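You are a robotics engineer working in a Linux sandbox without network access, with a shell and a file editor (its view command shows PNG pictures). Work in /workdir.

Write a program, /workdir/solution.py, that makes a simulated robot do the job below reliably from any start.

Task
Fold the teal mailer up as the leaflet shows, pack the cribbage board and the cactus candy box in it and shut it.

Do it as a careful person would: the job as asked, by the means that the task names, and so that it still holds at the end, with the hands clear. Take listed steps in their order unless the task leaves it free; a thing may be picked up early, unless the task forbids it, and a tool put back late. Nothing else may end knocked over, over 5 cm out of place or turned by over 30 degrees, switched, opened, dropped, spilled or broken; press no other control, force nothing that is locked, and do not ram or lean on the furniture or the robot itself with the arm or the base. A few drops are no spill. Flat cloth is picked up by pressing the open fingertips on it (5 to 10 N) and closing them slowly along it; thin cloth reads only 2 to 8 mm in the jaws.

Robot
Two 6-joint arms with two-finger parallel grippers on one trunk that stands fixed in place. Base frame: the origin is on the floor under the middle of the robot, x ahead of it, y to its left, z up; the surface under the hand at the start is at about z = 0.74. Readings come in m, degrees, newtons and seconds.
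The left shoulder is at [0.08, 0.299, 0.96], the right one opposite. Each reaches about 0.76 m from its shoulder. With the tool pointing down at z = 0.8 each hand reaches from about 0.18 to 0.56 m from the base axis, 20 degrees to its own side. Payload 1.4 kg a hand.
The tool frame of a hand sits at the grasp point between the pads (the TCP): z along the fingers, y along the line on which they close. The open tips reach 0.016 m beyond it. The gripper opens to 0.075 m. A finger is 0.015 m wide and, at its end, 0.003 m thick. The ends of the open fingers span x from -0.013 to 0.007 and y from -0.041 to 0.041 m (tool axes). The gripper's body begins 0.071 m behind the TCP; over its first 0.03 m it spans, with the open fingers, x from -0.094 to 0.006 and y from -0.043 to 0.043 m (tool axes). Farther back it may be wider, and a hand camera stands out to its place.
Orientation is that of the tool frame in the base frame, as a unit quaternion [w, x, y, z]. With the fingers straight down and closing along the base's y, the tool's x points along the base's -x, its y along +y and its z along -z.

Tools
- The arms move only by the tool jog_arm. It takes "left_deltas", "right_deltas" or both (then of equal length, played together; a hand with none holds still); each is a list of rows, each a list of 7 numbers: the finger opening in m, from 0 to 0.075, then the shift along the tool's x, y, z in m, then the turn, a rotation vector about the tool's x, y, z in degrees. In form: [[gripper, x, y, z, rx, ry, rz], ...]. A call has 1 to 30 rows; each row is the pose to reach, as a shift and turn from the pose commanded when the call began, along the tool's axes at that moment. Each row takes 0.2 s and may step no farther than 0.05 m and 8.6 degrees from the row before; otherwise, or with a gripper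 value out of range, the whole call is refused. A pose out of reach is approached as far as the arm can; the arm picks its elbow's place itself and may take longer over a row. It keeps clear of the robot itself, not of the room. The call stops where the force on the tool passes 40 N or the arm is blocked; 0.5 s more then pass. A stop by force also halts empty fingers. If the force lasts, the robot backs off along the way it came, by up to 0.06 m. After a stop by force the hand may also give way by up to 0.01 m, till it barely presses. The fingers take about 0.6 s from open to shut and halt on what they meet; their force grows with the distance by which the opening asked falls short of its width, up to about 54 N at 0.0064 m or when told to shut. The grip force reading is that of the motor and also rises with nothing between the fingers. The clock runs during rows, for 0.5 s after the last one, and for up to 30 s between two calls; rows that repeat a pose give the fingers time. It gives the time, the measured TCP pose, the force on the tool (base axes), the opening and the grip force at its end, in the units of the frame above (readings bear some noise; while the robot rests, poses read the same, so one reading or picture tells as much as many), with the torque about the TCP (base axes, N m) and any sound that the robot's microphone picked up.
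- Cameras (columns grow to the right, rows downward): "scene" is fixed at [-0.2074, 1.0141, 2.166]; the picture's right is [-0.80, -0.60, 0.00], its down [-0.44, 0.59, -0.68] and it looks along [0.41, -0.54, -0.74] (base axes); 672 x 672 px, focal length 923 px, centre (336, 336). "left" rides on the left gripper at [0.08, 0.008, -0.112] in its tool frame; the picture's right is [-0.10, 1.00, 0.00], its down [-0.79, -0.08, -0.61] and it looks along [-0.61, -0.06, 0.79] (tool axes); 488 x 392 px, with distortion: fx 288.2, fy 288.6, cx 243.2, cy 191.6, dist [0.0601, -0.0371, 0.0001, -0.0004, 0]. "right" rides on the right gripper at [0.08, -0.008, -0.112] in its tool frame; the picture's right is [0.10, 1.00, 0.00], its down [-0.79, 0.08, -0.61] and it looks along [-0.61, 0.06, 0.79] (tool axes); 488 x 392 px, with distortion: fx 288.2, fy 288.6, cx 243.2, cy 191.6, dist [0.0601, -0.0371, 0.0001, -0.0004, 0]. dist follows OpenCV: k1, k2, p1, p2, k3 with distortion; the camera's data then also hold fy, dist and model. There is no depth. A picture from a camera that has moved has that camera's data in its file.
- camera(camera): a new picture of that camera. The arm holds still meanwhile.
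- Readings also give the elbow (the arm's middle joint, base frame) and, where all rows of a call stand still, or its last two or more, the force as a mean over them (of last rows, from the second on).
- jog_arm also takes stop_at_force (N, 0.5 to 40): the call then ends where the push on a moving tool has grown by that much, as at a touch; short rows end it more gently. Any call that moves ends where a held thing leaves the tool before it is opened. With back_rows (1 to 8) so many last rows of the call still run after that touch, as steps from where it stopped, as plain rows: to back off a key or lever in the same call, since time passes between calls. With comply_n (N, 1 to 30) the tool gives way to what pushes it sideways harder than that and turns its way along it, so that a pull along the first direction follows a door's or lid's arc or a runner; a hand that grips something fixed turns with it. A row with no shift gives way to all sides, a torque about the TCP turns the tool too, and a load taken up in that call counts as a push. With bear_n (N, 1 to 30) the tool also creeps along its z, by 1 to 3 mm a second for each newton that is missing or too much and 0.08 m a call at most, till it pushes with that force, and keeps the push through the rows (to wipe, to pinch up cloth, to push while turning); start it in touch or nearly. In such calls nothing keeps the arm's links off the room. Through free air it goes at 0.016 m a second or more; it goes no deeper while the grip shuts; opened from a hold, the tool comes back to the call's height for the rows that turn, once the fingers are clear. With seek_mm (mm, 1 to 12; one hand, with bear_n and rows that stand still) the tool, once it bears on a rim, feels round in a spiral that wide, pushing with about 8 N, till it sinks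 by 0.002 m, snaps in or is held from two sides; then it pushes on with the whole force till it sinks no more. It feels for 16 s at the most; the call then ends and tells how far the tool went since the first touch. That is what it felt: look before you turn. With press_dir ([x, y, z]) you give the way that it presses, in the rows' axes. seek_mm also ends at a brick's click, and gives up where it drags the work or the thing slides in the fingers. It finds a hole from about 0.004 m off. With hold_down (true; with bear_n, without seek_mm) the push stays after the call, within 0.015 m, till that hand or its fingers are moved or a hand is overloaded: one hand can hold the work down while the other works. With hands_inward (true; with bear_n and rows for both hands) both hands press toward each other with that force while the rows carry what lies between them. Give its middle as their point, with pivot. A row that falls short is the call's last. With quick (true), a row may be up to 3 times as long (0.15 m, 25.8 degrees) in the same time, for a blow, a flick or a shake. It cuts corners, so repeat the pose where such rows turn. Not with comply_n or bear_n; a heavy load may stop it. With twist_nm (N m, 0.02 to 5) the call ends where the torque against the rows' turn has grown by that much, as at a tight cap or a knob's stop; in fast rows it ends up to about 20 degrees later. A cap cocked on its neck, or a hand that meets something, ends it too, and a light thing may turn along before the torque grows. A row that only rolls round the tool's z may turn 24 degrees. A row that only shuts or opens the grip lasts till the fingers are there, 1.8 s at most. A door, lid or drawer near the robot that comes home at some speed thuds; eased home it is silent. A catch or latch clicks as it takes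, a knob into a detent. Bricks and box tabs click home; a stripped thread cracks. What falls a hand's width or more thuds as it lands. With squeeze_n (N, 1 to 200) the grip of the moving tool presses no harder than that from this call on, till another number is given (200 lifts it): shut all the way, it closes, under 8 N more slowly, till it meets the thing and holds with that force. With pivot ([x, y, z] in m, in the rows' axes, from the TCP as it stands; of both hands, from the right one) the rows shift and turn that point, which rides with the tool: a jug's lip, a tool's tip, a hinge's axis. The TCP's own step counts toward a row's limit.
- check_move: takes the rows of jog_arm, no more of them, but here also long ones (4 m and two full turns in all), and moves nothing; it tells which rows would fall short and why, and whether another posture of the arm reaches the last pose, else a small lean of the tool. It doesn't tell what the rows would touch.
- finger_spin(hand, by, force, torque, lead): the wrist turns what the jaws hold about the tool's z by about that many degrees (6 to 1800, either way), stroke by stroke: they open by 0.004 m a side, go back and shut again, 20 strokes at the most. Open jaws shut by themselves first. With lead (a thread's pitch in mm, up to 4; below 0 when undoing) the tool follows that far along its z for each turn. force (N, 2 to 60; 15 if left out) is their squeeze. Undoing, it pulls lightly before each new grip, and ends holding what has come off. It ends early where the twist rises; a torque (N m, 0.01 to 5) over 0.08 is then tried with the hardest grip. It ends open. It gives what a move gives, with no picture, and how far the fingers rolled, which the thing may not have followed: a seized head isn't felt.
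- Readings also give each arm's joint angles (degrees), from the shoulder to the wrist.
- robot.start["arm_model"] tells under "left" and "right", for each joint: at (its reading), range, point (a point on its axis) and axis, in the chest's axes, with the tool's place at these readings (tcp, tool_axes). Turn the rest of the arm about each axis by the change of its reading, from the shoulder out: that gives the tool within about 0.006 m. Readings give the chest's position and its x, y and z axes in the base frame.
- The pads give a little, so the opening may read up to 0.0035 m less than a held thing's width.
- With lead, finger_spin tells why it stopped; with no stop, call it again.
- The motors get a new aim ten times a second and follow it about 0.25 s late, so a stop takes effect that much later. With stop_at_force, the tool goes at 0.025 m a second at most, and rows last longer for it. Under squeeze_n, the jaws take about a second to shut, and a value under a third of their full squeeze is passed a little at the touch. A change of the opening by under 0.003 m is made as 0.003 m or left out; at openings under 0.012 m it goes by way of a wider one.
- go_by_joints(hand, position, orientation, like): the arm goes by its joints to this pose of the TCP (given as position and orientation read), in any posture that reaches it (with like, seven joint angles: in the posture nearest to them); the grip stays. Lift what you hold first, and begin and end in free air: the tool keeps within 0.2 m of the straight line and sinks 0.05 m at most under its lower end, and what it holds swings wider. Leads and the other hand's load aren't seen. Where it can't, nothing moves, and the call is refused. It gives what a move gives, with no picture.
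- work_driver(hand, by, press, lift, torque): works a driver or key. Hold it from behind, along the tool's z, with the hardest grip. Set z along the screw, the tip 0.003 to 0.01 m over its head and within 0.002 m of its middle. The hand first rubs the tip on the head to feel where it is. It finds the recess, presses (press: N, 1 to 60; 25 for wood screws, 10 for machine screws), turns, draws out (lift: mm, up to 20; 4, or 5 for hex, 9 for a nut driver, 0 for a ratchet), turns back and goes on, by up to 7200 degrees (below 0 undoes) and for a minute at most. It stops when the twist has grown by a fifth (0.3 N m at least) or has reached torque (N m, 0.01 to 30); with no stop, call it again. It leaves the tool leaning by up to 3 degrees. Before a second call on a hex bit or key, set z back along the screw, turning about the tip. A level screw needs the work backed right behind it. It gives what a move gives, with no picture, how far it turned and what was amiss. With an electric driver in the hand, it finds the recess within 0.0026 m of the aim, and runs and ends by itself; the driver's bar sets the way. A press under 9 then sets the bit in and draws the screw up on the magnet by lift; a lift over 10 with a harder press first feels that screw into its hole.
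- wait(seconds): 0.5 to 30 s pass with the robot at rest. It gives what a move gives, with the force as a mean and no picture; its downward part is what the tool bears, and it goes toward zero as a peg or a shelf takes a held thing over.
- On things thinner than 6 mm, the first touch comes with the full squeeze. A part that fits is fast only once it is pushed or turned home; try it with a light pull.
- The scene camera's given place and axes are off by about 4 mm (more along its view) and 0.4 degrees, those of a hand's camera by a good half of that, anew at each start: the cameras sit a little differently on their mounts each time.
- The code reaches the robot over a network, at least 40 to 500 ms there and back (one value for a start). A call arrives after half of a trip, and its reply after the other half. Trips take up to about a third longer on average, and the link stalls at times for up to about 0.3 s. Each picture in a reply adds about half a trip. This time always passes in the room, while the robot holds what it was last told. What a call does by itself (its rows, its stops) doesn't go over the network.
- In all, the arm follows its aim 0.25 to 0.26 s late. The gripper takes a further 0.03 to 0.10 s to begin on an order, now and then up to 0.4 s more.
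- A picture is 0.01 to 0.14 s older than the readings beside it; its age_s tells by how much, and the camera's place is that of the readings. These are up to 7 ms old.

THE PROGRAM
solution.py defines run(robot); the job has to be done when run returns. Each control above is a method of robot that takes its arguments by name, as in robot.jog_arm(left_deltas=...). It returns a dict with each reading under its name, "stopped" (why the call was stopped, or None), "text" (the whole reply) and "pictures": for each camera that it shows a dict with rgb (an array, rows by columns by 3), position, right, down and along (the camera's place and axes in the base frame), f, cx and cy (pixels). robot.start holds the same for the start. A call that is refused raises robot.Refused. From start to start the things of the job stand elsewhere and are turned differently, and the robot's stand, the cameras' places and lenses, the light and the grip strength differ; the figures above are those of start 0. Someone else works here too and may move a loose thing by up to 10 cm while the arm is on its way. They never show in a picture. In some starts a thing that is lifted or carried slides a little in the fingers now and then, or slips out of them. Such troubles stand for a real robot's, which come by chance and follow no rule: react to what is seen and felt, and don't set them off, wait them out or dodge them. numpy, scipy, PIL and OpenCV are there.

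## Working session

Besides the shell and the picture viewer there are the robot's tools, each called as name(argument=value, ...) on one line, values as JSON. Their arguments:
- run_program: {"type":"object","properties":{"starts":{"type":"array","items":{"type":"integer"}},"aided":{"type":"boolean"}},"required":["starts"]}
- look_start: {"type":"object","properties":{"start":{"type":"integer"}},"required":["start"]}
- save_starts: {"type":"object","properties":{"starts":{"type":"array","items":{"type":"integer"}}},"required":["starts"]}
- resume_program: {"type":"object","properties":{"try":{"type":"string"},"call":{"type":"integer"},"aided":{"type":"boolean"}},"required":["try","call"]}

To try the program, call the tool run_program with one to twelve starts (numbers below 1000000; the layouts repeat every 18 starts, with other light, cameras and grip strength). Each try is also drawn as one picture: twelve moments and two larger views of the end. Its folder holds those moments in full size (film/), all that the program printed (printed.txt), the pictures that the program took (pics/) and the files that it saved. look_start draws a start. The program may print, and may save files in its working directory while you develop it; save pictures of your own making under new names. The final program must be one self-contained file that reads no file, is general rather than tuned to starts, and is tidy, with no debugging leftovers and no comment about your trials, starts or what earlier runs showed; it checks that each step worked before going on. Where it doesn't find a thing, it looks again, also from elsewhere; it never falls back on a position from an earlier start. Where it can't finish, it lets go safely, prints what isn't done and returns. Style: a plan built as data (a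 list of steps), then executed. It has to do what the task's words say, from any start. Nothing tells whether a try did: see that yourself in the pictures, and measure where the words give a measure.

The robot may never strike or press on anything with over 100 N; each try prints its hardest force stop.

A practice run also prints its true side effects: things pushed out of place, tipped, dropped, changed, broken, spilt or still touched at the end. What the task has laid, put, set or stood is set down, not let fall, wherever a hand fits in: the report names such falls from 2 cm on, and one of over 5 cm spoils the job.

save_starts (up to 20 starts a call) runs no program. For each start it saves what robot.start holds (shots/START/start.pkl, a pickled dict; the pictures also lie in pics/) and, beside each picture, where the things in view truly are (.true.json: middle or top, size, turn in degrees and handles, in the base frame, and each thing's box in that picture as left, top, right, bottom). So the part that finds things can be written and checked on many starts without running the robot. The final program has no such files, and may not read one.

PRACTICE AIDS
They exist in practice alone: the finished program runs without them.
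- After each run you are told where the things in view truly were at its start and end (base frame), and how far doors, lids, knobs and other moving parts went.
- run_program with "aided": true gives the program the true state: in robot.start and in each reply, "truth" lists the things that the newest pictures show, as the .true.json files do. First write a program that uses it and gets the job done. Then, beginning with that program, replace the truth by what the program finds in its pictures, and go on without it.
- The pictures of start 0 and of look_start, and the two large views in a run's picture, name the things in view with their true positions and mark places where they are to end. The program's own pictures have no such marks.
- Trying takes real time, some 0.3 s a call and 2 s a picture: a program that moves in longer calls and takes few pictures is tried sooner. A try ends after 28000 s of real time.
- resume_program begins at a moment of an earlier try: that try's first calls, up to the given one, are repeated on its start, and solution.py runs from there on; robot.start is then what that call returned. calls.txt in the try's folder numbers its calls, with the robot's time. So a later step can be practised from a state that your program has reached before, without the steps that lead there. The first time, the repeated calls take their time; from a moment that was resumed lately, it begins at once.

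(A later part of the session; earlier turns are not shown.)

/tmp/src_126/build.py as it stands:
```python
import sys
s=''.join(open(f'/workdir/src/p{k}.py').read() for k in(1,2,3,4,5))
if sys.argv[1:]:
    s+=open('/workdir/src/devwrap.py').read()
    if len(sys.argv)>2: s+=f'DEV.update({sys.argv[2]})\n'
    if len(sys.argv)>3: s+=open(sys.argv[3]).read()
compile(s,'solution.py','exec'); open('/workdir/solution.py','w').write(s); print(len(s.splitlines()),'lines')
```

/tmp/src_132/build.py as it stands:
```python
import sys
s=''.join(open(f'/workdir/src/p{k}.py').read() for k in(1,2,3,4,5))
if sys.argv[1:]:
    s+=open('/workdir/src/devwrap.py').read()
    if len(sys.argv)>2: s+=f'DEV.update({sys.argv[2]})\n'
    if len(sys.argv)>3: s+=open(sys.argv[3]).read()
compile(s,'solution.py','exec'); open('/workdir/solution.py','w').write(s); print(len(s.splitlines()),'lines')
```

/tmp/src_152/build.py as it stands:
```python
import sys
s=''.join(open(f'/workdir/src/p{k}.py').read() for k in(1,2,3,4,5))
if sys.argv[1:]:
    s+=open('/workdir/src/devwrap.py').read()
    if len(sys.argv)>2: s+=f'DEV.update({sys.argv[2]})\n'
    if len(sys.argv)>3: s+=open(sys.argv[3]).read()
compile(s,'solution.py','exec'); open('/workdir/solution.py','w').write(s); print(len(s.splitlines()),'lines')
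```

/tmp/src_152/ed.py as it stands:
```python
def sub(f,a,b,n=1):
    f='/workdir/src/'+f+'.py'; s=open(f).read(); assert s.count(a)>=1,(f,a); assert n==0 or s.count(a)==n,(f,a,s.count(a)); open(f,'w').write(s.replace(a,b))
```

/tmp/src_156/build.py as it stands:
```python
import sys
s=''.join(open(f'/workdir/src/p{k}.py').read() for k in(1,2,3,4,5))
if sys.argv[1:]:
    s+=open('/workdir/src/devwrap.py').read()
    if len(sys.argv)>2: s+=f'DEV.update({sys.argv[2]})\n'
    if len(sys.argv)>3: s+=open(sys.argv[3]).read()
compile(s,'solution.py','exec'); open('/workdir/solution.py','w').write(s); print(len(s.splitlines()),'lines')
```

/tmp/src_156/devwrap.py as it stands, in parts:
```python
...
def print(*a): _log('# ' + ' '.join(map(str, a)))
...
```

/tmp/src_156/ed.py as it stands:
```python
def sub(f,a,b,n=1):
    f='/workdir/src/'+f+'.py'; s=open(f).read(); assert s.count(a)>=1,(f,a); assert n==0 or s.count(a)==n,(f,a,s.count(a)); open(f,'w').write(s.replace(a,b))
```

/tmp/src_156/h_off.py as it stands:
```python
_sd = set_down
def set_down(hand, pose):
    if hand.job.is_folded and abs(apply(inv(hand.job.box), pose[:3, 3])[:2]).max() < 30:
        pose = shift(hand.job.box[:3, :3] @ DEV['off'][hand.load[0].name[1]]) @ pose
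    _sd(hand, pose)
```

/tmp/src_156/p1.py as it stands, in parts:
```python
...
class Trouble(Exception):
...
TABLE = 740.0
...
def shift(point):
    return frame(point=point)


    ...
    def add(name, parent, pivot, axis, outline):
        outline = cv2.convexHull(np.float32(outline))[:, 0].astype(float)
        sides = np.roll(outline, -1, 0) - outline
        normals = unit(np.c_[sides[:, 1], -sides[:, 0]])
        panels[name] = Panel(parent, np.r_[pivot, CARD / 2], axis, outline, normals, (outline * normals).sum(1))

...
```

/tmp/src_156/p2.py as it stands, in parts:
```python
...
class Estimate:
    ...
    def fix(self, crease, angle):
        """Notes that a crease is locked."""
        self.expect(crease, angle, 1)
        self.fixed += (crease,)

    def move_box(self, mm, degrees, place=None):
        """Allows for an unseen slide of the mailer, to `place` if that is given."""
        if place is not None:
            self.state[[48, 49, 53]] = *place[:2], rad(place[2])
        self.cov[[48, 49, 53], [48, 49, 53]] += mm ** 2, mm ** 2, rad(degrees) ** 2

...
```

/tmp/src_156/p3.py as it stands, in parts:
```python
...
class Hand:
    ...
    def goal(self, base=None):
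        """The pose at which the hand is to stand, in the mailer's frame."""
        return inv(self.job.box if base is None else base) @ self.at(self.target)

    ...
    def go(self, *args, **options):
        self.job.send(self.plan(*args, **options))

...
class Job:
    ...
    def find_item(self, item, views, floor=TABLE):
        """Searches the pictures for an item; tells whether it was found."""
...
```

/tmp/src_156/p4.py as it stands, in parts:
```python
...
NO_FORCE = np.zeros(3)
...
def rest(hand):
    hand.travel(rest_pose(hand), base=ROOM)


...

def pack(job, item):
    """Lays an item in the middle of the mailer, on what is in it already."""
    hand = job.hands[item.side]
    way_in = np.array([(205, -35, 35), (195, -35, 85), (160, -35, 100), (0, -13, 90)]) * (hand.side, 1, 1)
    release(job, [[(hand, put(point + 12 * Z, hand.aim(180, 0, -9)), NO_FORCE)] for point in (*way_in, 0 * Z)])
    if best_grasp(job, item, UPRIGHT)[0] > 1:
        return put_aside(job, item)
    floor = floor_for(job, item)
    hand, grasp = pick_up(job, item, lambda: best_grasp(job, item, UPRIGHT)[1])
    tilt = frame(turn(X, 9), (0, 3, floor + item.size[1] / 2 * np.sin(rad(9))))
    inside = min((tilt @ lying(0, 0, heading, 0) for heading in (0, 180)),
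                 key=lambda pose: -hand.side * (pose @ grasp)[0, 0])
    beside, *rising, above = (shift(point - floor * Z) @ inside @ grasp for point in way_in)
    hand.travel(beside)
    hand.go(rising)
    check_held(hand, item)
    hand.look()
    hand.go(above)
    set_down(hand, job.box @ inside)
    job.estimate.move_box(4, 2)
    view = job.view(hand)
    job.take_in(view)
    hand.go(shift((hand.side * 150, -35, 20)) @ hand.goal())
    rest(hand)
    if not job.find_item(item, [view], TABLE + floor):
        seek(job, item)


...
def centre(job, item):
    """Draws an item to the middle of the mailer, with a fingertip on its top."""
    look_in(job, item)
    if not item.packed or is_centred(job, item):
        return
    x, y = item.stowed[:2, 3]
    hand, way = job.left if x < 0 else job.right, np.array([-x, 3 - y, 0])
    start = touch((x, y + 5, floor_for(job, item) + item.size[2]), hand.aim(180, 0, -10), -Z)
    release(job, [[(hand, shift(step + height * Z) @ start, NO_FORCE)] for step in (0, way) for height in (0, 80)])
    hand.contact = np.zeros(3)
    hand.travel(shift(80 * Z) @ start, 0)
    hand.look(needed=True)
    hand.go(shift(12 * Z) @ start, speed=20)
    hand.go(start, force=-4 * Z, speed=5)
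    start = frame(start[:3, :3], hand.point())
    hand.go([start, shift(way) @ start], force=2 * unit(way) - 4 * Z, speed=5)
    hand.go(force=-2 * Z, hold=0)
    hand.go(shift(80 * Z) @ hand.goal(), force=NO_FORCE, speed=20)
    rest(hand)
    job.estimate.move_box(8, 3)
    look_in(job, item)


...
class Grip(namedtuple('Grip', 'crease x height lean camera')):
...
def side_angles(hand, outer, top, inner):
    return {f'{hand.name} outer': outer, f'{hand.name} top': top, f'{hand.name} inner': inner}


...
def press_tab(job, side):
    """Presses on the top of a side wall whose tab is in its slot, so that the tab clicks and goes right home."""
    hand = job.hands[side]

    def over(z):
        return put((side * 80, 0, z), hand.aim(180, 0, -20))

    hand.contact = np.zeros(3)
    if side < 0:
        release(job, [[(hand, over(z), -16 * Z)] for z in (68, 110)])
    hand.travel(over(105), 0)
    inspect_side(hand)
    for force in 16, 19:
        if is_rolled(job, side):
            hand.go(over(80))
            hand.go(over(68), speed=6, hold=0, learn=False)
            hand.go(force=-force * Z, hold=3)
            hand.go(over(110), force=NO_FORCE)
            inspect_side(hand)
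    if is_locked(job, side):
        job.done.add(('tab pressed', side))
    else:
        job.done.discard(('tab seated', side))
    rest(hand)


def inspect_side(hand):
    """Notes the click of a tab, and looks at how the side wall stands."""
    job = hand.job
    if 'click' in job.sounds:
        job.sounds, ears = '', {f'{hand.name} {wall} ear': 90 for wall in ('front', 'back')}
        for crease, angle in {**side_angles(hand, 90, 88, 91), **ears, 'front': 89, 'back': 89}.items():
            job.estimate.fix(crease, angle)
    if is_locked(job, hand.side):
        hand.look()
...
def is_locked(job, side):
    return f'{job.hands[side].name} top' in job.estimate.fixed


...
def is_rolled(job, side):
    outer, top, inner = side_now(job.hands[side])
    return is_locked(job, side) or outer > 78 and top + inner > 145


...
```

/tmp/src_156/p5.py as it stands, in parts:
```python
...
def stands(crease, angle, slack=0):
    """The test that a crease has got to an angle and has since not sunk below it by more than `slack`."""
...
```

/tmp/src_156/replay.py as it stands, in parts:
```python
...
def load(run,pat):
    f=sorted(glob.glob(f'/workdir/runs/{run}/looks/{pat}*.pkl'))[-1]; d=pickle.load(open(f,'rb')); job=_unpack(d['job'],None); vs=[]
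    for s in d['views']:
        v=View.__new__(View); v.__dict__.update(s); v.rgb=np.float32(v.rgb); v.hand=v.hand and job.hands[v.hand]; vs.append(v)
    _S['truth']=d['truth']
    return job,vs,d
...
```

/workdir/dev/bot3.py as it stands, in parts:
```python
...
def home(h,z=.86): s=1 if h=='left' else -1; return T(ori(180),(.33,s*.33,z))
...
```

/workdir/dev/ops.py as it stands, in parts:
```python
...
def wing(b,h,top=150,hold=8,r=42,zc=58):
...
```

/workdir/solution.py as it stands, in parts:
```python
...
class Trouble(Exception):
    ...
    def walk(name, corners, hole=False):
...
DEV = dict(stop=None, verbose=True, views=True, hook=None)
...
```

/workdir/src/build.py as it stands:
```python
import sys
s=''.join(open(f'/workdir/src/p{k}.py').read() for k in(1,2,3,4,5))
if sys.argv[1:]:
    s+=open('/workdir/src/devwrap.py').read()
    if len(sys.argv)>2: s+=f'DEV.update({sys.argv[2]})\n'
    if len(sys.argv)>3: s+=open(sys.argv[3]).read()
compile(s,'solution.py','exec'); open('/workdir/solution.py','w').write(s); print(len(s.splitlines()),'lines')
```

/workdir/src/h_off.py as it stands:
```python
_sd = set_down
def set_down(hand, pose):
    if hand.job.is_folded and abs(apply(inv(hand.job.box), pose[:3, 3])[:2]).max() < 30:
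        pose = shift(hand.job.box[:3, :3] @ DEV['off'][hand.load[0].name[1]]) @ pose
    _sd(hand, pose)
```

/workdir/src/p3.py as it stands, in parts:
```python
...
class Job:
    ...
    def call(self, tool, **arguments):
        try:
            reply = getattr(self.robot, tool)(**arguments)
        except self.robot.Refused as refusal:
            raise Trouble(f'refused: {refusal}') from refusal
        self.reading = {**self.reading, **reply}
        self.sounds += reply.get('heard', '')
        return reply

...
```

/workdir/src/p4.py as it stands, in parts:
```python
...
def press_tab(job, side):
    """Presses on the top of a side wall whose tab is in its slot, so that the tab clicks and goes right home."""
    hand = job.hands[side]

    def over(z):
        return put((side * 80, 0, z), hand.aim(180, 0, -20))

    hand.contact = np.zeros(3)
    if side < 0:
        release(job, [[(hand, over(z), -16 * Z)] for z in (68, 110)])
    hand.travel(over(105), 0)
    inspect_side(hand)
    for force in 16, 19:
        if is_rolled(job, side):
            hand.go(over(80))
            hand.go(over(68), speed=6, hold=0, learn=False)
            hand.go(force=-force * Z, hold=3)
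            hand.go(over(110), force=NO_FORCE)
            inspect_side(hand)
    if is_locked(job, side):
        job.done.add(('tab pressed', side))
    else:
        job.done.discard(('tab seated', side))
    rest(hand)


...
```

```bash
cd /workdir; ls runs/157_start134 ; sed -n 618,630p runs/157_start134/calls.txt; sed -n '/    def send/,/    def view/p' src/p3.py | head -60; grep -c "" runs/1[3-5]*/log.txt | wc -l; echo; for f in runs/1[2-5]*/log.txt; do awk -v f=$f '/^== roll the/{r=1;n=0;c=0} r&&/rock_side/{n++} r&&/click/{if(!c)c=n+100} r&&/^== (press|work|fold|END)/{printf "%s:%d/%d ", substr(f,6,12), c?c-100:-1,n; r=0}' $f; done
```

```text
calls.txt
film
film.png
log.txt
looks
moves.pkl
pics
printed.txt
solution.py
618 858.6 s camera
619 859.4 s check_move
620 861.5 s jog_arm
621 861.9 s check_move
622 863.2 s jog_arm
623 863.6 s check_move
624 865.5 s jog_arm
625 865.9 s check_move
626 867.0 s jog_arm
627 867.4 s check_move
628 869.5 s jog_arm
629 869.9 s check_move
630 873.2 s jog_arm
    def send(self, *plans):
        """Plays the rows that the hands have planned, together."""
        count = max(len(rows) for _, rows, _ in plans)
        ways = {hand: rows + rows[-1:] * (count - len(rows)) for hand, rows, _ in plans}
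        pending = [{hand: rows[k] for hand, rows in ways.items()} for k in range(count)]
        while pending:
            last = {hand: hand.sent for hand in pending[0]}
            for k, row in enumerate(pending):
                size = max((apart(last[h] @ inv(TIP), row[h][0] @ inv(TIP)) / (47, 8.3)).max() for h in row)
                if size > 1:
                    row = {h: (blend(last[h], row[h][0], 1 / np.ceil(size)), row[h][1]) for h in row}
                    pending.insert(k, row)
                last = {hand: row[hand][0] for hand in row}
            batch = list(takewhile(lambda row: all(apart(h.sent, row[h][0])[1] < 165 for h in row), pending[:30]))
            reply = self.play(batch)
            if not reply['stopped']:
                pending = pending[len(batch):]
                continue
            still = {hand: (hand.sent, hand.gap) for hand in self.hands.values()}
            for hand in self.hands.values():
                hand.sent = hand.read_pose()
            if 'held thing' not in reply['text'] or any(hand.load for hand in ways):
                self.give_up(f'a move was stopped: {reply["stopped"]}')
            row = int(re.search(r'stopped in row (\d+)', reply['text']).group(1))
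            pending = [{**still, **rest} for rest in pending[min(row, len(pending) - 1):]]
        for hand, _, learn in plans:
            if learn:
                hand.learn()

    def view(self, hand=None, reply=None):
43

123_start32/:-1/5 123_start32/:0/5 123_start33/:-1/5 123_start33/:2/5 123_start34/:2/5 123_start34/:0/5 123_start35/:-1/5 123_start35/:0/5 123_start36/:-1/5 123_start36/:-1/5 123_start41/:-1/5 123_start41/:0/5 123_start45/:5/8 123_start45/:0/5 123_start47/:-1/5 123_start47/:2/5 125_start54/:-1/5 125_start54/:2/5 125_start55/:-1/5 125_start55/:2/5 125_start56/:-1/5 125_start56/:1/5 125_start57/:-1/5 125_start57/:-1/5 125_start58/:3/5 125_start58/:2/5 125_start59/:-1/5 125_start59/:2/5 125_start60/:-1/5 125_start60/:2/5 125_start61/:-1/5 125_start61/:5/8 125_start62/:-1/5 125_start62/:-1/8 125_start63/:2/5 125_start63/:2/8 125_start64/:-1/5 125_start64/:-1/5 125_start65/:-1/5 125_start65/:2/8 127_start100:-1/5 127_start100:2/5 127_start104:2/5 127_start104:2/5 131_start100:-1/0 132_start100:-1/3 132_start100:-1/5 132_start104:-1/14 132_start59/:8/11 132_start59/:5/8 132_start62/:-1/5 132_start62/:2/5 132_start64/:-1/5 132_start64/:-1/5 133_start104:-1/5 134_start104:-1/5 135_start100:-1/5 136_start100:-1/5 138_start100:-1/8 138_start100:2/5 138_start103:5/8 138_start103:5/8 138_start104:2/5 138_start104:2/5 138_start114:-1/5 138_start114:4/8 138_start115:-1/5 138_start115:2/5 138_start116:-1/5 138_start116:-1/5 138_start116:0/8 139_start118:-1/5 139_start118:2/5 139_start121:-1/8 139_start121:2/5 139_start122:-1/5 139_start122:-1/5 139_start132:5/11 139_start132:2/5 139_start134:-1/5 139_start134:0/5 139_start152:-1/5 139_start152:-1/5 140_start122:-1/10 142_start208:2/6 142_start217:10/14 144_start208:-1/6 147_start208:-1/18 147_start208:-1/18 147_start208:-1/18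 147_start208:-1/18 148_start114:6/10 149_start134:1/6 150_start152:3/6 151_start116:2/6 157_start100:6/10 157_start100:2/6 157_start121:2/6 157_start121:2/6 157_start134:2/6 157_start134:-1/18 157_start229:10/14 157_start229:2/6 
```

```bash
cd /workdir; sed -n 260,266p src/p4.py; cat > /tmp/e1.py <<'E'
exec(open('/workdir/src/ed.py').read())
sub('p4', """    if is_locked(job, side):
        job.done.add(('tab pressed', side))
    else:
        job.done.discard(('tab seated', side))
    rest(hand)


def inspect_side(hand):
    \"\"\"Notes the click of a tab, and looks at how the side wall stands.\"\"\"
    job = hand.job
    if 'click' in job.sounds:
        job.sounds, ears = '', {f'{hand.name} {wall} ear': 90 for wall in ('front', 'back')}
        for crease, angle in {**side_angles(hand, 90, 88, 91), **ears, 'front': 89, 'back': 89}.items():
            job.estimate.fix(crease, angle)
""", """    if not is_locked(job, side) and is_rolled(job, side) and ('tab silent', side) in job.done:
        print('  the tab gave no click, but the wall has held through two rounds of rocking and pressing')
        note_locked(hand)
    if is_locked(job, side):
        job.done.add(('tab pressed', side))
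    else:
        job.done.discard(('tab seated', side))
        (job.done.add if is_rolled(job, side) else job.done.discard)(('tab silent', side))
    rest(hand)


def note_locked(hand):
    hand.job.sounds, ears = '', {f'{hand.name} {wall} ear': 90 for wall in ('front', 'back')}
    for crease, angle in {**side_angles(hand, 90, 88, 91), **ears, 'front': 89, 'back': 89}.items():
        hand.job.estimate.fix(crease, angle)


def inspect_side(hand):
    \"\"\"Notes the click of a tab, and looks at how the side wall stands.\"\"\"
    job = hand.job
    if 'click' in job.sounds:
        note_locked(hand)
""")
sub('p3', "self.sounds += reply.get('heard', '')", "self.sounds += ' '.join(re.findall(r'heard.*', reply['text']))")
sub('p4', """    hand.go(shift((hand.side * 150, -35, 20)) @ hand.goal())
    rest(hand)
    if not job.find_item(item, [view], TABLE + floor):""", """    leave_mailer(hand)
    if not job.find_item(item, [view], TABLE + floor):""")
sub('p4', """def pack(job, item):""", """def leave_mailer(hand):
    \"\"\"Takes a hand that is over the open mailer out sideways, in front of the lid's wing.\"\"\"
    hand.go(shift((hand.side * 150, -35, 20)) @ hand.goal())
    rest(hand)


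def pack(job, item):""")
sub('p4', """    hand.go(shift(80 * Z) @ hand.goal(), force=NO_FORCE, speed=20)

""", """    hand.go(shift(80 * Z) @ hand.goal(), force=NO_FORCE, speed=20)
    leave_mailer(hand)

""")
E
python3 /tmp/e1.py; grep -n "leave_mailer" src/p4.py; python3 - <<'E'
import pickle
d=pickle.load(open('/workdir/shots/0/start.pkl','rb'))
print(d['text'][:200] if 'text' in d else d.keys())
E
grep -rh "heard" runs/0*/printed.txt 2>/dev/null | cut -c1-200 | sort | uniq -c | sort -rn | head -5
```

```text
    hand.go(shift(80 * Z) @ hand.goal(), force=NO_FORCE, speed=20)
    rest(hand)
    job.estimate.move_box(8, 3)
    look_in(job, item)


# ---------------------------------------------------------------------------------------------------- sliding the blank
197:def leave_mailer(hand):
225:    leave_mailer(hand)
time: 0.0
left_position: [0.3649, 0.284, 0.9521]
left_orientation: [0.002, 0.002, 1.0, -0.002]
left_wrist_force: [0.1, -0.5, -0.4]
left_torque: [-0.03, -0.01, 0.0]
left_finger_gap: 0.0749
left_finger_
      2    ! {'heard': 'click'}
      1    ! {'heard': 'click', 'stopped in row 6 (left hand)': 'the held thing left the tool; the commanded pose is now the measured one'}
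      1    ! {'heard': 'click', 'stopped in row 3 (right hand)': 'the held thing left the tool; the commanded pose is now the measured one'}Traceback (most recent call last):
  File "/tmp/e1.py", line 51, in <module>
    sub('p4', """    hand.go(shift(80 * Z) @ hand.goal(), force=NO_FORCE, speed=20)
    ~~~^^^^^^^^^^^^^^^^^^^^^^^^^^^^^^^^^^^^^^^^^^^^^^^^^^^^^^^^^^^^^^^^^^^^^^^^^^^^
    
    
    ...<2 lines>...
    
    
    """)
    ^^^^
  File "<string>", line 2, in sub
AssertionError: ('/workdir/src/p4.py', '    hand.go(shift(80 * Z) @ hand.goal(), force=NO_FORCE, speed=20)\n\n')
```

```bash
cd /workdir; cat > /tmp/e2.py <<'E'
exec(open('/workdir/src/ed.py').read())
sub('p3', "self.sounds += ' '.join(re.findall(r'heard.*', reply['text']))", "self.sounds += reply.get('heard', '')")
sub('p4', """force=NO_FORCE, speed=20)
    rest(hand)
    job.estimate.move_box(8, 3)""", """force=NO_FORCE, speed=20)
    leave_mailer(hand)
    job.estimate.move_box(8, 3)""")
sub('p4', """    if not is_locked(job, side) and is_rolled(job, side) and ('tab silent', side) in job.done:
        print('  the tab gave no click, but the wall has held through two rounds of rocking and pressing')
        note_locked(hand)
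    if is_locked(job, side):
        job.done.add(('tab pressed', side))
    else:
        job.done.discard(('tab seated', side))
        (job.done.add if is_rolled(job, side) else job.done.discard)(('tab silent', side))
    rest(hand)
""", """    if not is_rolled(job, side):
        job.done.discard(('tab silent', side))
    elif not is_locked(job, side):
        if ('tab silent', side) in job.done:
            print('  no click was heard, but the wall has held through two rounds of rocking and pressing')
            note_locked(hand)
        job.done.add(('tab silent', side))
    if is_locked(job, side):
        job.done.add(('tab pressed', side))
    else:
        job.done.discard(('tab seated', side))
    rest(hand)
""")
E
python3 /tmp/e2.py; grep -n "def fix" -A10 src/p2.py; W=200 ./lg 157_start100 985 1006 | head -30;  W=200 ./lg 157_start121 720 762 | grep -v "LOOK" | head -40
```

```text
221:    def fix(self, crease, angle):
222-        """Notes that a crease is locked."""
223-        self.expect(crease, angle, 1)
224-        self.fixed += (crease,)
225-
226-    def move_box(self, mm, degrees, place=None):
227-        """Allows for an unseen slide of the mailer, to `place` if that is given."""
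228-        if place is not None:
229-            self.state[[48, 49, 53]] = *place[:2], rad(place[2])
230-        self.cov[[48, 49, 53], [48, 49, 53]] += mm ** 2, mm ** 2, rad(degrees) ** 2
231-
985 rest |l[-269 -8 190] e[0 0 0] F[0 1 1] 
985 ITEM candy 1v [317 73 -85] err[1 3 1]
  free strain 0.00
987 centre |l[-31 5 118] e[0 0 -1] F[1 0 0] 
988 LOOK l 50/66 l[1 3 0] box[320 43 -85] err[2 4 0] fr=89 ba=89 lt=88(95) li=91(85) rt=87(91) ri=91(88) rw=3
990 centre |l[-31 4 51] e[0 -1 -1] F[0 -1 1] 
992 centre |l[-34 1 39] e[-3 -4 -1] F[0 0 6] 
994 centre |l[-1 10 39] e[2 3 0] F[-2 -1 4] 
996 centre |l[-2 10 39] e[1 3 1] F[-1 0 2] 
998 centre |l[-5 9 118] e[-2 2 -1] F[-1 0 -1] 
1000 rest |l[-269 -4 190] e[0 0 0] F[-1 -1 1] 
1002 look_in |l[-1 -27 183] e[0 0 0] F[2 0 0] 
1003 LOOK l 89/124 l[0 -3 0] box[324 43 -85] err[6 4 0] fr=89 ba=89 li=3(-0) fl=-2 lt=88(95) li=91(85) rt=87(91) ri=91(88) rw=3
1005 rest |l[-268 -11 190] e[0 0 0] F[-1 1 0] 
1005 ITEM candy 1v [329 41 -86] err[1 2 0]
== fold the lid's left wing in | call 1005 t=1147 real=1117 cpu=129 chk=165 | box[324 43 -85] err[6 4 0] fr=89 ba=89 li=3(-0) fl=-2 lt=88(95) li=91(85) rt=87(91) ri=91(88) rw=3
  free strain 0.00
722 rest |l[-264 -116 190] e[1 -3 0] F[0 -1 0] g25.7/0 
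== press the left tab home | call 722 t=716 real=771 cpu=75 chk=87 | box[379 36 -95] err[1 1 0] fr=89 ba=89 fl=2 lt=88(84) li=91(96) rt=87(92) ri=91(88)
  place [350 20 -90] usual (350, 20, -90) strain 0.00
724 carry |r[40 -51 0] e[0 0 1] F[2 -1 2] g2.6/57 
726 carry |r[60 -70 1] e[-3 4 2] F[-1 0 2] g2.6/57 M[352 23 -89 1] 
729 let_go |r[38 -50 0] e[-2 4 2] F[-1 1 -1] g2.6/57 
731 let_go |r[39 -52 -1] e[-1 2 1] F[-1 0 0] g29.5/0 
733 let_go |r[79 -55 58] e[-2 0 2] F[0 1 0] g29.5/0 
736 rest |r[332 -86 156] e[-2 -1 0] F[-1 0 0] g29.5/0 
738 press_tab |l[-79 -2 104] e[1 -2 -1] F[1 0 1] 
741 press_tab |l[-80 -2 78] e[0 -2 -2] F[0 0 0] 
743 press_tab |l[-81 -2 67] e[-1 -2 0] F[0 0 2] 
745 press_tab |l[-85 -7 61] e[-5 -7 -7] F[0 2 13] M[351 23 -89 6] lt=95 li=84
747 press_tab |l[-82 0 109] e[-2 0 -1] F[0 0 -1] M[339 35 -86 0] 
750 press_tab |l[-81 0 81] e[-1 0 2] F[-1 0 0] 
752 press_tab |l[-80 0 67] e[0 0 -1] F[-1 0 1] 
754 press_tab |l[-106 -15 54] e[-26 -15 -14] F[-1 2 15] M[330 40 -84 35] 
756 press_tab |l[-81 1 109] e[-1 1 -1] F[1 0 0] M[321 42 -82 0] 
761 rest |l[-270 4 188] e[0 1 -2] F[0 -1 0] 
== pack the cribbage board | call 761 t=755 real=803 cpu=81 chk=91 | box[322 42 -82] err[1 0 0] fr=90 ba=89 lt=88(95) li=91(84) rt=87(92) ri=91(88)
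  free strain 0.00
```

```bash
cd /workdir; for f in runs/1[3-5]*/log.txt; do awk -v f=$f '/^== /{p=/press the/} p&&/ press_tab/&&/F\[[-0-9]+ [-0-9]+ (9|1[0-9]|2[0-9])\]/{ s=$0; gsub(/^ *[0-9]+ press_tab:[0-9]+ /,"",s); gsub(/-0/,"0",s); print substr(f,6,12), s}' $f; done | awk '{k=substr($2,2,1); a[k]=a[k] "\n" $0} END{print a["l"]; print a["r"]}' | cut -c1-120 | awk 'NR%1==0' | head -120
```

```text
132_start100 |l[-80 -4 63] e[0 -4 -5] F[0 0 16] lt=91 li=89
132_start100 |l[-81 -5 63] e[-1 -5 -5] F[0 1 18] lt=93 li=86
132_start59/ |l[-80 -2 65] e[0 -2 -3] F[0 0 16] lt=91 li=88
132_start59/ |l[-81 -3 65] e[-1 -3 -3] F[0 1 20] 
132_start62/ |l[-79 -2 66] e[1 -2 -2] F[0 1 17] lt=92 li=88
132_start62/ |l[-82 -2 66] e[-2 -2 -2] F[0 -1 21] 
132_start64/ |l[-79 -2 64] e[1 -2 -4] F[0 0 16] lt=91 li=88
132_start64/ |l[-81 -5 63] e[-1 -5 -5] F[-1 1 19] 
138_start100 |l[-80 -3 64] e[0 -3 -4] F[1 0 16] lt=94 li=86
138_start100 |l[-81 -2 64] e[-1 -2 -4] F[0 1 18] 
138_start103 |l[-81 -5 61] e[-1 -5 -7] F[1 1 12] lt=92 li=88
138_start103 |l[-94 -7 60] e[-14 -7 -8] F[0 3 14] M[344 40 -86 12] lt=95 li=84
138_start104 |l[-78 -3 65] e[2 -3 -3] F[0 -1 16] lt=95 li=85
138_start104 |l[-82 -3 65] e[-2 -3 -3] F[-1 -1 21] 
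138_start114 |l[-81 -6 62] e[-1 -6 -5] F[0 1 13] M[353 20 -90 0] lt=90 li=89
138_start114 |l[-81 -6 62] e[-1 -6 -6] F[0 1 18] 
138_start115 |l[-81 -3 64] e[-1 -3 -4] F[-1 -1 17] lt=91 li=88
138_start115 |l[-82 -4 64] e[-2 -4 -4] F[0 0 19] 
138_start116 |l[-81 -4 64] e[-1 -4 -4] F[-1 0 18] lt=91 li=88
138_start116 |l[-81 -3 64] e[-1 -3 -4] F[0 1 19] 
139_start118 |l[-79 -2 64] e[1 -2 -4] F[0 1 16] lfe=89 lt=93 li=86
139_start118 |l[-83 -3 64] e[-3 -3 -4] F[1 1 19] 
139_start121 |l[-84 -5 62] e[-4 -5 -6] F[0 1 13] M[354 21 -90 6] lt=95 li=84
139_start121 |l[-107 -14 55] e[-27 -14 -13] F[0 3 15] M[335 45 -84 34] 
139_start132 |l[-80 -2 64] e[0 -2 -4] F[2 1 15] lt=91 li=88
139_start132 |l[-82 -4 62] e[-2 -4 -6] F[0 0 19] 
139_start134 |l[-80 -3 65] e[0 -3 -3] F[0 0 18] lt=95 li=85
139_start134 |l[-82 -2 65] e[-2 -2 -3] F[0 0 20] 
139_start152 |l[-80 -3 64] e[0 -3 -4] F[-1 -2 19] lt=92 li=88
139_start152 |l[-81 -4 64] e[-1 -4 -4] F[-1 0 20] 
157_start100 |l[-79 -3 64] e[1 -3 -4] F[1 0 16] lt=95 li=84
157_start100 |l[-81 -3 64] e[-1 -3 -4] F[0 0 18] 
157_start121 |l[-85 -7 61] e[-5 -7 -7] F[0 2 13] M[351 23 -89 6] lt=95 li=84
157_start121 |l[-106 -15 54] e[-26 -15 -14] F[-1 2 15] M[330 40 -84 35] 
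157_start134 |l[-81 -4 65] e[-1 -4 -3] F[0 -1 17] 
157_start134 |l[-82 -2 65] e[-2 -2 -3] F[0 1 20] 
157_start134 |l[-81 -4 65] e[-1 -4 -3] F[0 -1 17] 
157_start134 |l[-81 -3 65] e[-1 -3 -3] F[-1 0 19] 
157_start134 |l[-81 -3 65] e[-1 -3 -3] F[0 0 18] 
157_start134 |l[-82 -4 64] e[-2 -4 -4] F[-1 -1 20] 
157_start134 |l[-80 -3 65] e[0 -3 -3] F[0 0 17] 
157_start134 |l[-82 -3 64] e[-2 -3 -4] F[-1 -1 20] 
157_start134 |l[-81 -3 65] e[-1 -3 -3] F[-1 -1 17] 
157_start134 |l[-81 -3 65] e[-1 -3 -3] F[0 1 20] 
157_start134 |l[-80 -3 65] e[0 -3 -3] F[1 0 17] 
157_start134 |l[-81 -3 64] e[-1 -3 -4] F[0 -1 21] 
157_start229 |l[-82 -6 61] e[-2 -6 -7] F[0 2 12] lt=93 li=87
157_start229 |l[-88 -7 61] e[-8 -7 -7] F[0 3 14] M[347 53 -83 6] 

132_start100 |r[80 -4 63] e[0 -4 -5] F[-1 -1 15] rt=91 ri=88
132_start100 |r[81 -5 62] e[1 -5 -6] F[-2 0 19] 
132_start104 |r[78 -4 64] e[-2 -4 -4] F[-3 0 16] ri=62
132_start59/ |r[80 -1 65] e[0 -1 -3] F[0 -1 17] rt=92 ri=88
132_start59/ |r[80 -2 65] e[0 -2 -3] F[0 -1 21] 
132_start62/ |r[79 -2 64] e[-1 -2 -4] F[-2 0 15] fr=88 rt=92 ri=88
132_start62/ |r[80 -3 63] e[0 -3 -5] F[0 -1 19] 
132_start64/ |r[79 -4 63] e[-1 -4 -5] F[-2 0 16] rt=90 ri=89
132_start64/ |r[81 -5 61] e[1 -5 -7] F[-1 0 18] 
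133_start104 |r[80 -4 62] e[0 -4 -6] F[-1 0 14] M[372 63 -93 0] fr=88 rt=90 ri=89
133_start104 |r[80 -3 62] e[0 -3 -6] F[0 0 18] 
134_start104 |r[78 -3 63] e[-2 -3 -4] F[-1 2 15] rt=90 ri=89
134_start104 |r[80 -3 62] e[0 -3 -6] F[0 1 19] 
136_start100 |r[78 -3 62] e[-2 -3 -6] F[-3 1 14] fr=88 rt=88 ri=92
136_start100 |r[81 -4 60] e[1 -4 -7] F[-3 1 19] rt=92
138_start100 |r[79 -3 62] e[-1 -3 -6] F[-2 0 15] fr=88 rt=90 ri=89
138_start100 |r[81 -3 61] e[1 -3 -7] F[-2 0 17] 
138_start103 |r[79 -1 64] e[-1 -1 -4] F[0 0 17] rt=95 ri=85
138_start103 |r[82 -4 63] e[2 -4 -5] F[-1 0 20] 
138_start104 |r[78 -3 64] e[-2 -3 -4] F[-1 0 15] rt=91 ri=88
138_start104 |r[79 -4 62] e[-1 -4 -6] F[-1 1 19] 
138_start114 |r[82 -2 62] e[2 -2 -6] F[0 0 14] fr=88 rt=91 ri=88
138_start114 |r[80 -5 62] e[0 -5 -6] F[0 2 18] rt=94 ri=85
138_start115 |r[81 -1 65] e[1 -1 -3] F[-1 0 16] rt=91 ri=89
138_start115 |r[83 -2 65] e[3 -2 -3] F[1 -1 21] 
138_start116 |r[80 -2 63] e[0 -2 -5] F[-1 1 15] ro=81 rt=70 ri=49
138_start116 |r[79 -3 61] e[-1 -3 -7] F[-1 1 13] fr=88 rt=90 ri=90
138_start116 |r[80 -4 61] e[0 -4 -7] F[-1 2 16] 
139_start118 |r[79 -2 62] e[-1 -2 -5] F[-2 -1 16] rfe=89 rt=90 ri=89
139_start118 |r[82 -3 61] e[2 -3 -7] F[-2 -2 19] 
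139_start121 |r[79 -2 64] e[-1 -2 -4] F[-1 0 16] rt=92 ri=87
139_start121 |r[81 -2 63] e[1 -2 -5] F[-2 -1 19] 
139_start132 |r[79 -2 64] e[-1 -2 -4] F[-1 -1 14] rt=95 ri=85
139_start132 |r[82 -2 63] e[2 -2 -5] F[0 -1 18] 
139_start134 |r[78 -3 63] e[-2 -3 -5] F[0 0 14] fr=88 rt=92 ri=88
139_start134 |r[81 -3 62] e[1 -3 -6] F[-1 1 18] 
139_start152 |r[79 -2 63] e[-1 -2 -5] F[-2 0 14] rt=89 ri=90
139_start152 |r[81 -5 62] e[1 -5 -6] F[-1 1 17] 
140_start122 |r[79 -4 63] e[-1 -4 -5] F[0 0 15] rt=88 ri=91
140_start122 |r[79 -5 62] e[-1 -5 -6] F[-2 1 18] 
142_start208 |r[79 -3 63] e[-1 -2 -5] F[-2 0 14] rt=91 ri=89
142_start208 |r[80 -3 61] e[0 -3 -7] F[-3 0 18] 
142_start217 |r[81 1 66] e[1 1 -2] F[-1 0 17] rt=92 ri=87
142_start217 |r[82 -3 66] e[2 -3 -2] F[0 0 20] 
144_start208 |r[79 -2 63] e[-1 -2 -5] F[-2 1 14] rt=91 ri=89
144_start208 |r[80 -3 62] e[0 -3 -6] F[-1 0 17] 
148_start114 |r[80 -3 63] e[0 -3 -5] F[-1 0 15] rt=93 ri=86
148_start114 |r[81 -3 63] e[1 -3 -5] F[-1 0 18] 
149_start134 |r[80 -2 64] e[0 -2 -4] F[0 0 16] rt=93 ri=86
149_start134 |r[81 -3 63] e[1 -3 -5] F[-2 2 20] 
150_start152 |r[80 -1 63] e[0 -1 -5] F[-1 1 14] rt=91 ri=88
150_start152 |r[80 -4 62] e[0 -4 -6] F[-1 1 19] 
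151_start116 |r[80 -1 63] e[0 -1 -5] F[-1 0 17] rt=92 ri=87
151_start116 |r[82 -2 62] e[2 -2 -6] F[0 0 19] 
157_start100 |r[80 -2 62] e[0 -2 -6] F[-2 -1 14] rt=91 ri=88
157_start100 |r[81 -1 61] e[1 -1 -7] F[-2 0 17] 
157_start121 |r[80 -2 64] e[0 -2 -4] F[0 -2 16] rt=92 ri=88
157_start121 |r[81 -2 63] e[1 -2 -5] F[-2 0 21] 
157_start134 |r[79 -3 63] e[-1 -3 -5] F[-1 0 15] rt=92 ri=87
157_start134 |r[81 -4 62] e[1 -4 -6] F[0 1 19] 
157_start229 |r[79 -3 64] e[-1 -3 -4] F[-1 0 17] rt=92 ri=88
157_start229 |r[81 -2 63] e[1 -2 -5] F[-1 1 18] 
```

```bash
cd /workdir; cat > /tmp/e3.py <<'E'
exec(open('/workdir/src/ed.py').read())
sub('p4', """            hand.go(force=-force * Z, hold=3)
            hand.go(over(110)""", """            hand.go(force=-force * Z - 2 * side * is_locked(job, side) * X, hold=3)
            hand.go(over(110)""")
sub('p4', """    \"\"\"Presses on the top of a side wall whose tab is in its slot, so that the tab clicks and goes right home.\"\"\"
""", """    \"\"\"Presses on the top of a side wall whose tab is in its slot, so that the tab clicks and goes right home.

    On a locked wall the push slants inward, which keeps the mailer from tilting over its edge.
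    \"\"\"
""")
E
python3 /tmp/e3.py; python3 src/build.py dev "halt=3, stop='pack the candy', off={'r':(17,-6,0),'a':(-27,-6,0)}" src/h_off.py
```

```text
2674 lines
```

resume_program(try="157_start121", call=722, aided=true)

```text
start 121: the program ran to its end; ended at 824 s after 95 calls; force stops 0; side effects: none; picture: runs/158_start121/film.png
truly, at the start (base frame, m): teal mailer middle [0.426, -0.079, 0.741], turned -61.0 degrees; cribbage board middle [0.692, 0.246, 0.748], turned -132.0 degrees; teal mailer inside top [0.43, -0.077, 0.743], turned -61.0 degrees; cactus candy box middle [0.417, -0.363, 0.749], turned 53.0 degrees; teal mailer right front ear middle [0.407, -0.213, 0.741], turned to -0.0 degrees (shut 90.0, open 0.0); teal mailer left inner wall middle [0.335, 0.086, 0.741], turned to -0.0 degrees (shut 90.0, open 0.0)
truly, at the end (base frame, m): teal mailer middle [0.321, 0.038, 0.741], turned -85.0 degrees; cribbage board middle [0.327, 0.03, 0.751], turned 96.0 degrees; teal mailer inside top [0.325, 0.038, 0.743], turned -85.0 degrees; cactus candy box middle [0.332, -0.406, 0.749], turned 30.0 degrees; teal mailer left lid wing middle [0.365, 0.142, 0.854], turned to -1.0 degrees (shut 90.0, open 0.0); teal mailer left wall top middle [0.314, 0.123, 0.804], turned to 91.7 degrees (shut 90.0, open 0.0); teal mailer left outer wall middle [0.313, 0.126, 0.773], turned to 89.6 degrees (shut 90.0, open 0.0); teal mailer left inner wall middle [0.314, 0.119, 0.774], turned to 87.7 degrees (shut 90.0, open 0.0); teal mailer tuck flap middle [0.374, 0.042, 0.932], turned to -0.0 degrees (shut 90.0, open 0.0); teal mailer right lid wing middle [0.381, -0.058, 0.854], turned to 0.8 degrees (shut 90.0, open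 0.0); teal mailer lid middle [0.373, 0.042, 0.854], turned to -0.8 degrees (shut 90.0, open 0.0); teal mailer right wall top middle [0.328, -0.047, 0.804], turned to 92.4 degrees (shut 90.0, open 0.0); teal mailer right front ear middle [0.299, -0.049, 0.772], turned to 89.5 degrees (shut 90.0, open 0.0); teal mailer right outer wall middle [0.328, -0.05, 0.773], turned to 89.6 degrees (shut 90.0, open 0.0); teal mailer right inner wall middle [0.327, -0.043, 0.774], turned to 87.0 degrees (shut 90.0, open 0.0); teal mailer front wall middle [0.269, 0.033, 0.773], turned to 90.0 degrees (shut 90.0, open 0.0)
truly, parts that move: teal mailer right front ear turns from 90 (shut) to 0 (open) degrees: -0 at the start, -8.7 to 159.2 on the way, 89.5 at the end; teal mailer left inner wall turns from 90 (shut) to 0 (open) degrees: -0 at the start, -0.1 to 109.6 on the way, 87.7 at the end; teal mailer left wall top turns from 90 (shut) to 0 (open) degrees: -0 at the start, -0 to 99.1 on the way, 91.7 at the end; teal mailer left back ear turns from 90 (shut) to 0 (open) degrees: 0 at the start, -4.7 to 149.9 on the way, 89.4 at the end; teal mailer left outer wall turns from 90 (shut) to 0 (open) degrees: -0 at the start, -0 to 90.4 on the way, 89.6 at the end; teal mailer left lid wing turns from 90 (shut) to 0 (open) degrees: 0 at the start, -1.1 to 1.3 on the way, -1 at the end; teal mailer left front ear turns from 90 (shut) to 0 (open) degrees: -0 at the start, -8.7 to 145.9 on the way, 89.4 at the end; teal mailer back wall turns from 90 (shut) to 0 (open) degrees: -0 at the start, -0 to 137.1 on the way, 90 at the end
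stopped
box[327 40 -85] err[6 2 -0] fr=90 ba=89 lfe=90 lbe=90 lo=90 lt=88(92) li=91(88) rfe=90 rbe=90 ro=90 rt=87(92) ri=91(87) rw=3
```

```bash
cd /workdir; W=130 ./lg 158_start121 738 820 | grep -E "press_tab|centre|leave|rest|ITEM|M\[" | cut -c1-130; python3 src/build.py dev "halt=3, stop='pack the crib'"
```

```text
738 press_tab |l[-80 -4 103] e[1 -4 -2] F[0 0 0] 
741 press_tab |l[-80 -1 78] e[0 -1 -1] F[0 0 0] 
743 press_tab |l[-81 -1 68] e[-1 -1 0] F[0 -1 2] 
745 press_tab |l[-78 -5 63] e[2 -5 -5] F[1 1 15] lt=91 li=89
747 press_tab |l[-81 0 109] e[-1 0 -1] F[1 0 -2] M[340 31 -87 0] 
750 press_tab |l[-81 0 80] e[-1 0 0] F[0 1 0] 
752 press_tab |l[-82 0 68] e[-2 0 0] F[-2 0 0] 
754 press_tab |l[-79 -5 62] e[1 -5 -6] F[0 1 17] 
756 press_tab |l[-81 -1 109] e[-1 -1 -1] F[0 -1 0] M[326 39 -85 0] 
759 rest |l[-273 -15 187] e[0 0 -2] F[-1 0 0] 
762 ITEM cribb 1v [331 411 1] err[0 2 1]
783 set_down |l[20 -3 16] e[3 1 9] F[-1 1 7] top11 g50.9/0 M[324 38 -85 3] 
785 set_down |l[17 -16 95] e[0 0 1] F[1 0 0] g51.1/0 M[320 38 -85 0] 
788 leave_mailer |l[-135 -49 113] e[-2 -2 0] F[1 1 0] g51.1/0 
790 rest |l[-275 -9 189] e[-1 1 -1] F[1 2 0] g51.1/0 
790 ITEM cribb 1v [325 18 -84] err[2 0 0]
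== centre the cribbage board | call 790 t=786 real=67 cpu=9 chk=8 | box[323 38 -85] err[3 0 0] fr=90 ba=89 lt=88(92) li=91(88) rt=
795 rest |l[-272 -16 189] e[0 -1 -1] F[0 1 1] 
795 ITEM cribb 1v [327 19 -84] err[4 1 0]
797 centre |r[20 5 99] e[-1 0 -2] F[-1 0 1] 
800 centre |r[21 4 32] e[0 -2 -1] F[0 0 0] 
802 centre |r[24 1 19] e[3 -4 -1] F[0 0 5] 
804 centre |r[4 9 19] e[1 2 0] F[3 -1 2] 
806 centre |r[4 10 20] e[1 3 1] F[1 0 2] 
808 centre |r[6 8 97] e[3 1 -2] F[0 1 -1] 
810 leave_mailer |r[151 -29 119] e[-1 -1 0] F[0 1 0] 
812 rest |r[344 -66 191] e[0 0 1] F[-1 1 0] 
817 rest |l[-273 -15 190] e[-1 0 0] F[0 0 0] 
817 ITEM cribb 1v [330 29 -84] err[3 -1 0]
2669 lines
```

resume_program(try="157_start134", call=665, aided=true)

```text
start 134: the program ran to its end; ended at 1139 s after 152 calls; force stops 1, the hardest at 40 N; side effects: none; picture: runs/159_start134/film.png
truly, at the start (base frame, m): teal mailer middle [0.293, 0.074, 0.741], turned -88.0 degrees; cribbage board middle [0.526, 0.346, 0.748], turned -117.0 degrees; teal mailer inside top [0.297, 0.074, 0.743], turned -88.0 degrees; cactus candy box middle [0.349, -0.303, 0.749], turned 143.0 degrees; teal mailer right outer wall middle [0.297, -0.046, 0.741], turned to -0.0 degrees (shut 90.0, open 0.0); teal mailer right wall top middle [0.298, -0.081, 0.741], turned to -0.0 degrees (shut 90.0, open 0.0); teal mailer right front ear middle [0.215, -0.037, 0.741], turned to -0.0 degrees (shut 90.0, open 0.0); teal mailer right inner wall middle [0.3, -0.115, 0.741], turned to -0.0 degrees (shut 90.0, open 0.0); teal mailer right back ear middle [0.378, -0.031, 0.741], turned to 0.0 degrees (shut 90.0, open 0.0); teal mailer front wall middle [0.21, 0.071, 0.741], turned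 to 0.0 degrees (shut 90.0, open 0.0); teal mailer back wall middle [0.376, 0.077, 0.741], turned to -0.0 degrees (shut 90.0, open 0.0); teal mailer right lid wing middle [0.461, -0.02, 0.741], turned to 0.0 degrees (shut 90.0, open 0.0); teal mailer lid middle [0.457, 0.08, 0.741], turned to -0.0 degrees (shut 90.0, open 0.0); teal mailer left front ear middle [0.207, 0.178, 0.741], turned to -0.0 degrees (shut 90.0, open 0.0); teal mailer left outer wall middle [0.288, 0.194, 0.741], turned to -0.0 degrees (shut 90.0, open 0.0); teal mailer left back ear middle [0.37, 0.184, 0.741], turned to 0.0 degrees (shut 90.0, open 0.0)
truly, at the end (base frame, m): teal mailer middle [0.341, 0.033, 0.741], turned -85.0 degrees; cribbage board middle [0.356, 0.41, 0.748], turned -180.0 degrees; teal mailer inside top [0.345, 0.033, 0.743], turned -85.0 degrees; cactus candy box middle [0.363, -0.409, 0.749], turned -179.0 degrees; teal mailer left lid wing middle [0.384, 0.136, 0.854], turned to 0.7 degrees (shut 90.0, open 0.0); teal mailer left wall top middle [0.334, 0.117, 0.804], turned to 92.5 degrees (shut 90.0, open 0.0); teal mailer left outer wall middle [0.334, 0.121, 0.773], turned to 89.6 degrees (shut 90.0, open 0.0); teal mailer left inner wall middle [0.334, 0.114, 0.774], turned to 86.8 degrees (shut 90.0, open 0.0); teal mailer right lid wing middle [0.4, -0.063, 0.854], turned to 0.5 degrees (shut 90.0, open 0.0); teal mailer tuck flap middle [0.392, 0.037, 0.932], turned to 0.0 degrees (shut 90.0, open 0.0); teal mailer right wall top middle [0.348, -0.052, 0.804], turned to 91.3 degrees (shut 90.0, open 0.0); mailer leaflet middle [0.572, -0.361, 0.873], turned -95.0 degrees; teal mailer lid middle [0.392, 0.037, 0.854], turned to -0.1 degrees (shut 90.0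, open 0.0); teal mailer right outer wall middle [0.348, -0.056, 0.773], turned to 89.6 degrees (shut 90.0, open 0.0); teal mailer right inner wall middle [0.348, -0.049, 0.774], turned to 88.0 degrees (shut 90.0, open 0.0); teal mailer front wall middle [0.29, 0.028, 0.773], turned to 90.4 degrees (shut 90.0, open 0.0)
truly, parts that move: teal mailer right outer wall turns from 90 (shut) to 0 (open) degrees: -0 at the start, -0.1 to 90.9 on the way, 89.6 at the end; teal mailer right wall top turns from 90 (shut) to 0 (open) degrees: -0 at the start, -0 to 94.7 on the way, 91.3 at the end; teal mailer right front ear turns from 90 (shut) to 0 (open) degrees: -0 at the start, -11 to 161.5 on the way, 89.5 at the end; teal mailer right inner wall turns from 90 (shut) to 0 (open) degrees: -0 at the start, -0.1 to 109.4 on the way, 88 at the end; teal mailer right back ear turns from 90 (shut) to 0 (open) degrees: 0 at the start, -6.7 to 149.1 on the way, 89.5 at the end; teal mailer front wall turns from 90 (shut) to 0 (open) degrees: 0 at the start, 0 to 141.8 on the way, 90.4 at the end; teal mailer back wall turns from 90 (shut) to 0 (open) degrees: -0 at the start, -0 to 139.2 on the way, 90.1 at the end; teal mailer right lid wing turns from 90 (shut) to 0 (open) degrees: 0 at the start, 0 to 1.1 on the way, 0.5 at the end
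stopped
box[337 31 -86] err[-4 -2 -1] fr=89 ba=89 li=2 lfe=90 lbe=90 lo=90 lt=88(92) li=91(87) rfe=90 rbe=90 ro=90 rt=87(91) ri=91(88)
```

```bash
cd /workdir; grep -E "^#|^==" runs/159_start134/log.txt | cut -c1-110; python3 src/build.py; cp -r src /tmp/src_160; awk 'length>120{print FILENAME": "FNR}' solution.py; python3 - <<'E'
import ast,re
s=open('/workdir/solution.py').read(); t=ast.parse(s)
names=set()
for n in ast.walk(t):
    if isinstance(n,(ast.FunctionDef,ast.ClassDef)): names.add(n.name)
for n in t.body:
    if isinstance(n,ast.Assign):
        for x in ast.walk(n.targets[0]):
            if isinstance(x,ast.Name): names.add(x.id)
    if isinstance(n,(ast.Import,ast.ImportFrom)):
        for a in n.names: names.add((a.asname or a.name).split('.')[0])
print('unused:',[n for n in names if len(re.findall(r'\b'+n+r'\b',s))<2])
for f in ast.walk(t):
    if isinstance(f,ast.FunctionDef):
        st={x.id for x in ast.walk(f) if isinstance(x,ast.Name) and isinstance(x.ctx,ast.Store)}
        ld={x.id for x in ast.walk(f) if isinstance(x,ast.Name) and isinstance(x.ctx,ast.Load)}
        if st-ld-{'_'}: print(f.name,st-ld-{'_'})
print(re.findall(r'\b(?:open\(|truth|pickle|DEV|TODO)\S*',s))
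E
python3 -c "import solution"
```

```text
# press the left tab home
== press the left tab home | call 665 t=924 real=0 cpu=1 chk=0 | box[375 33 -94] err[-4 -3 0] fr=89 ba=89 fl=4
# work the left tab into its slot
== work the left tab into its slot | call 708 t=988 real=61 cpu=15 chk=12 | box[335 36 -85] err[-4 -1 0] fr=89
# press the left tab home
== press the left tab home | call 774 t=1078 real=199 cpu=22 chk=37 | box[376 29 -94] err[-4 -3 -0] fr=89 ba=8
#   no click was heard, but the wall has held through two rounds of rocking and pressing
# pack the cribbage board
== pack the cribbage board | call 817 t=1139 real=253 cpu=33 chk=47 | box[337 31 -86] err[-4 -2 -1] fr=89 ba=8
2498 lines
unused: ['run']
[]
```

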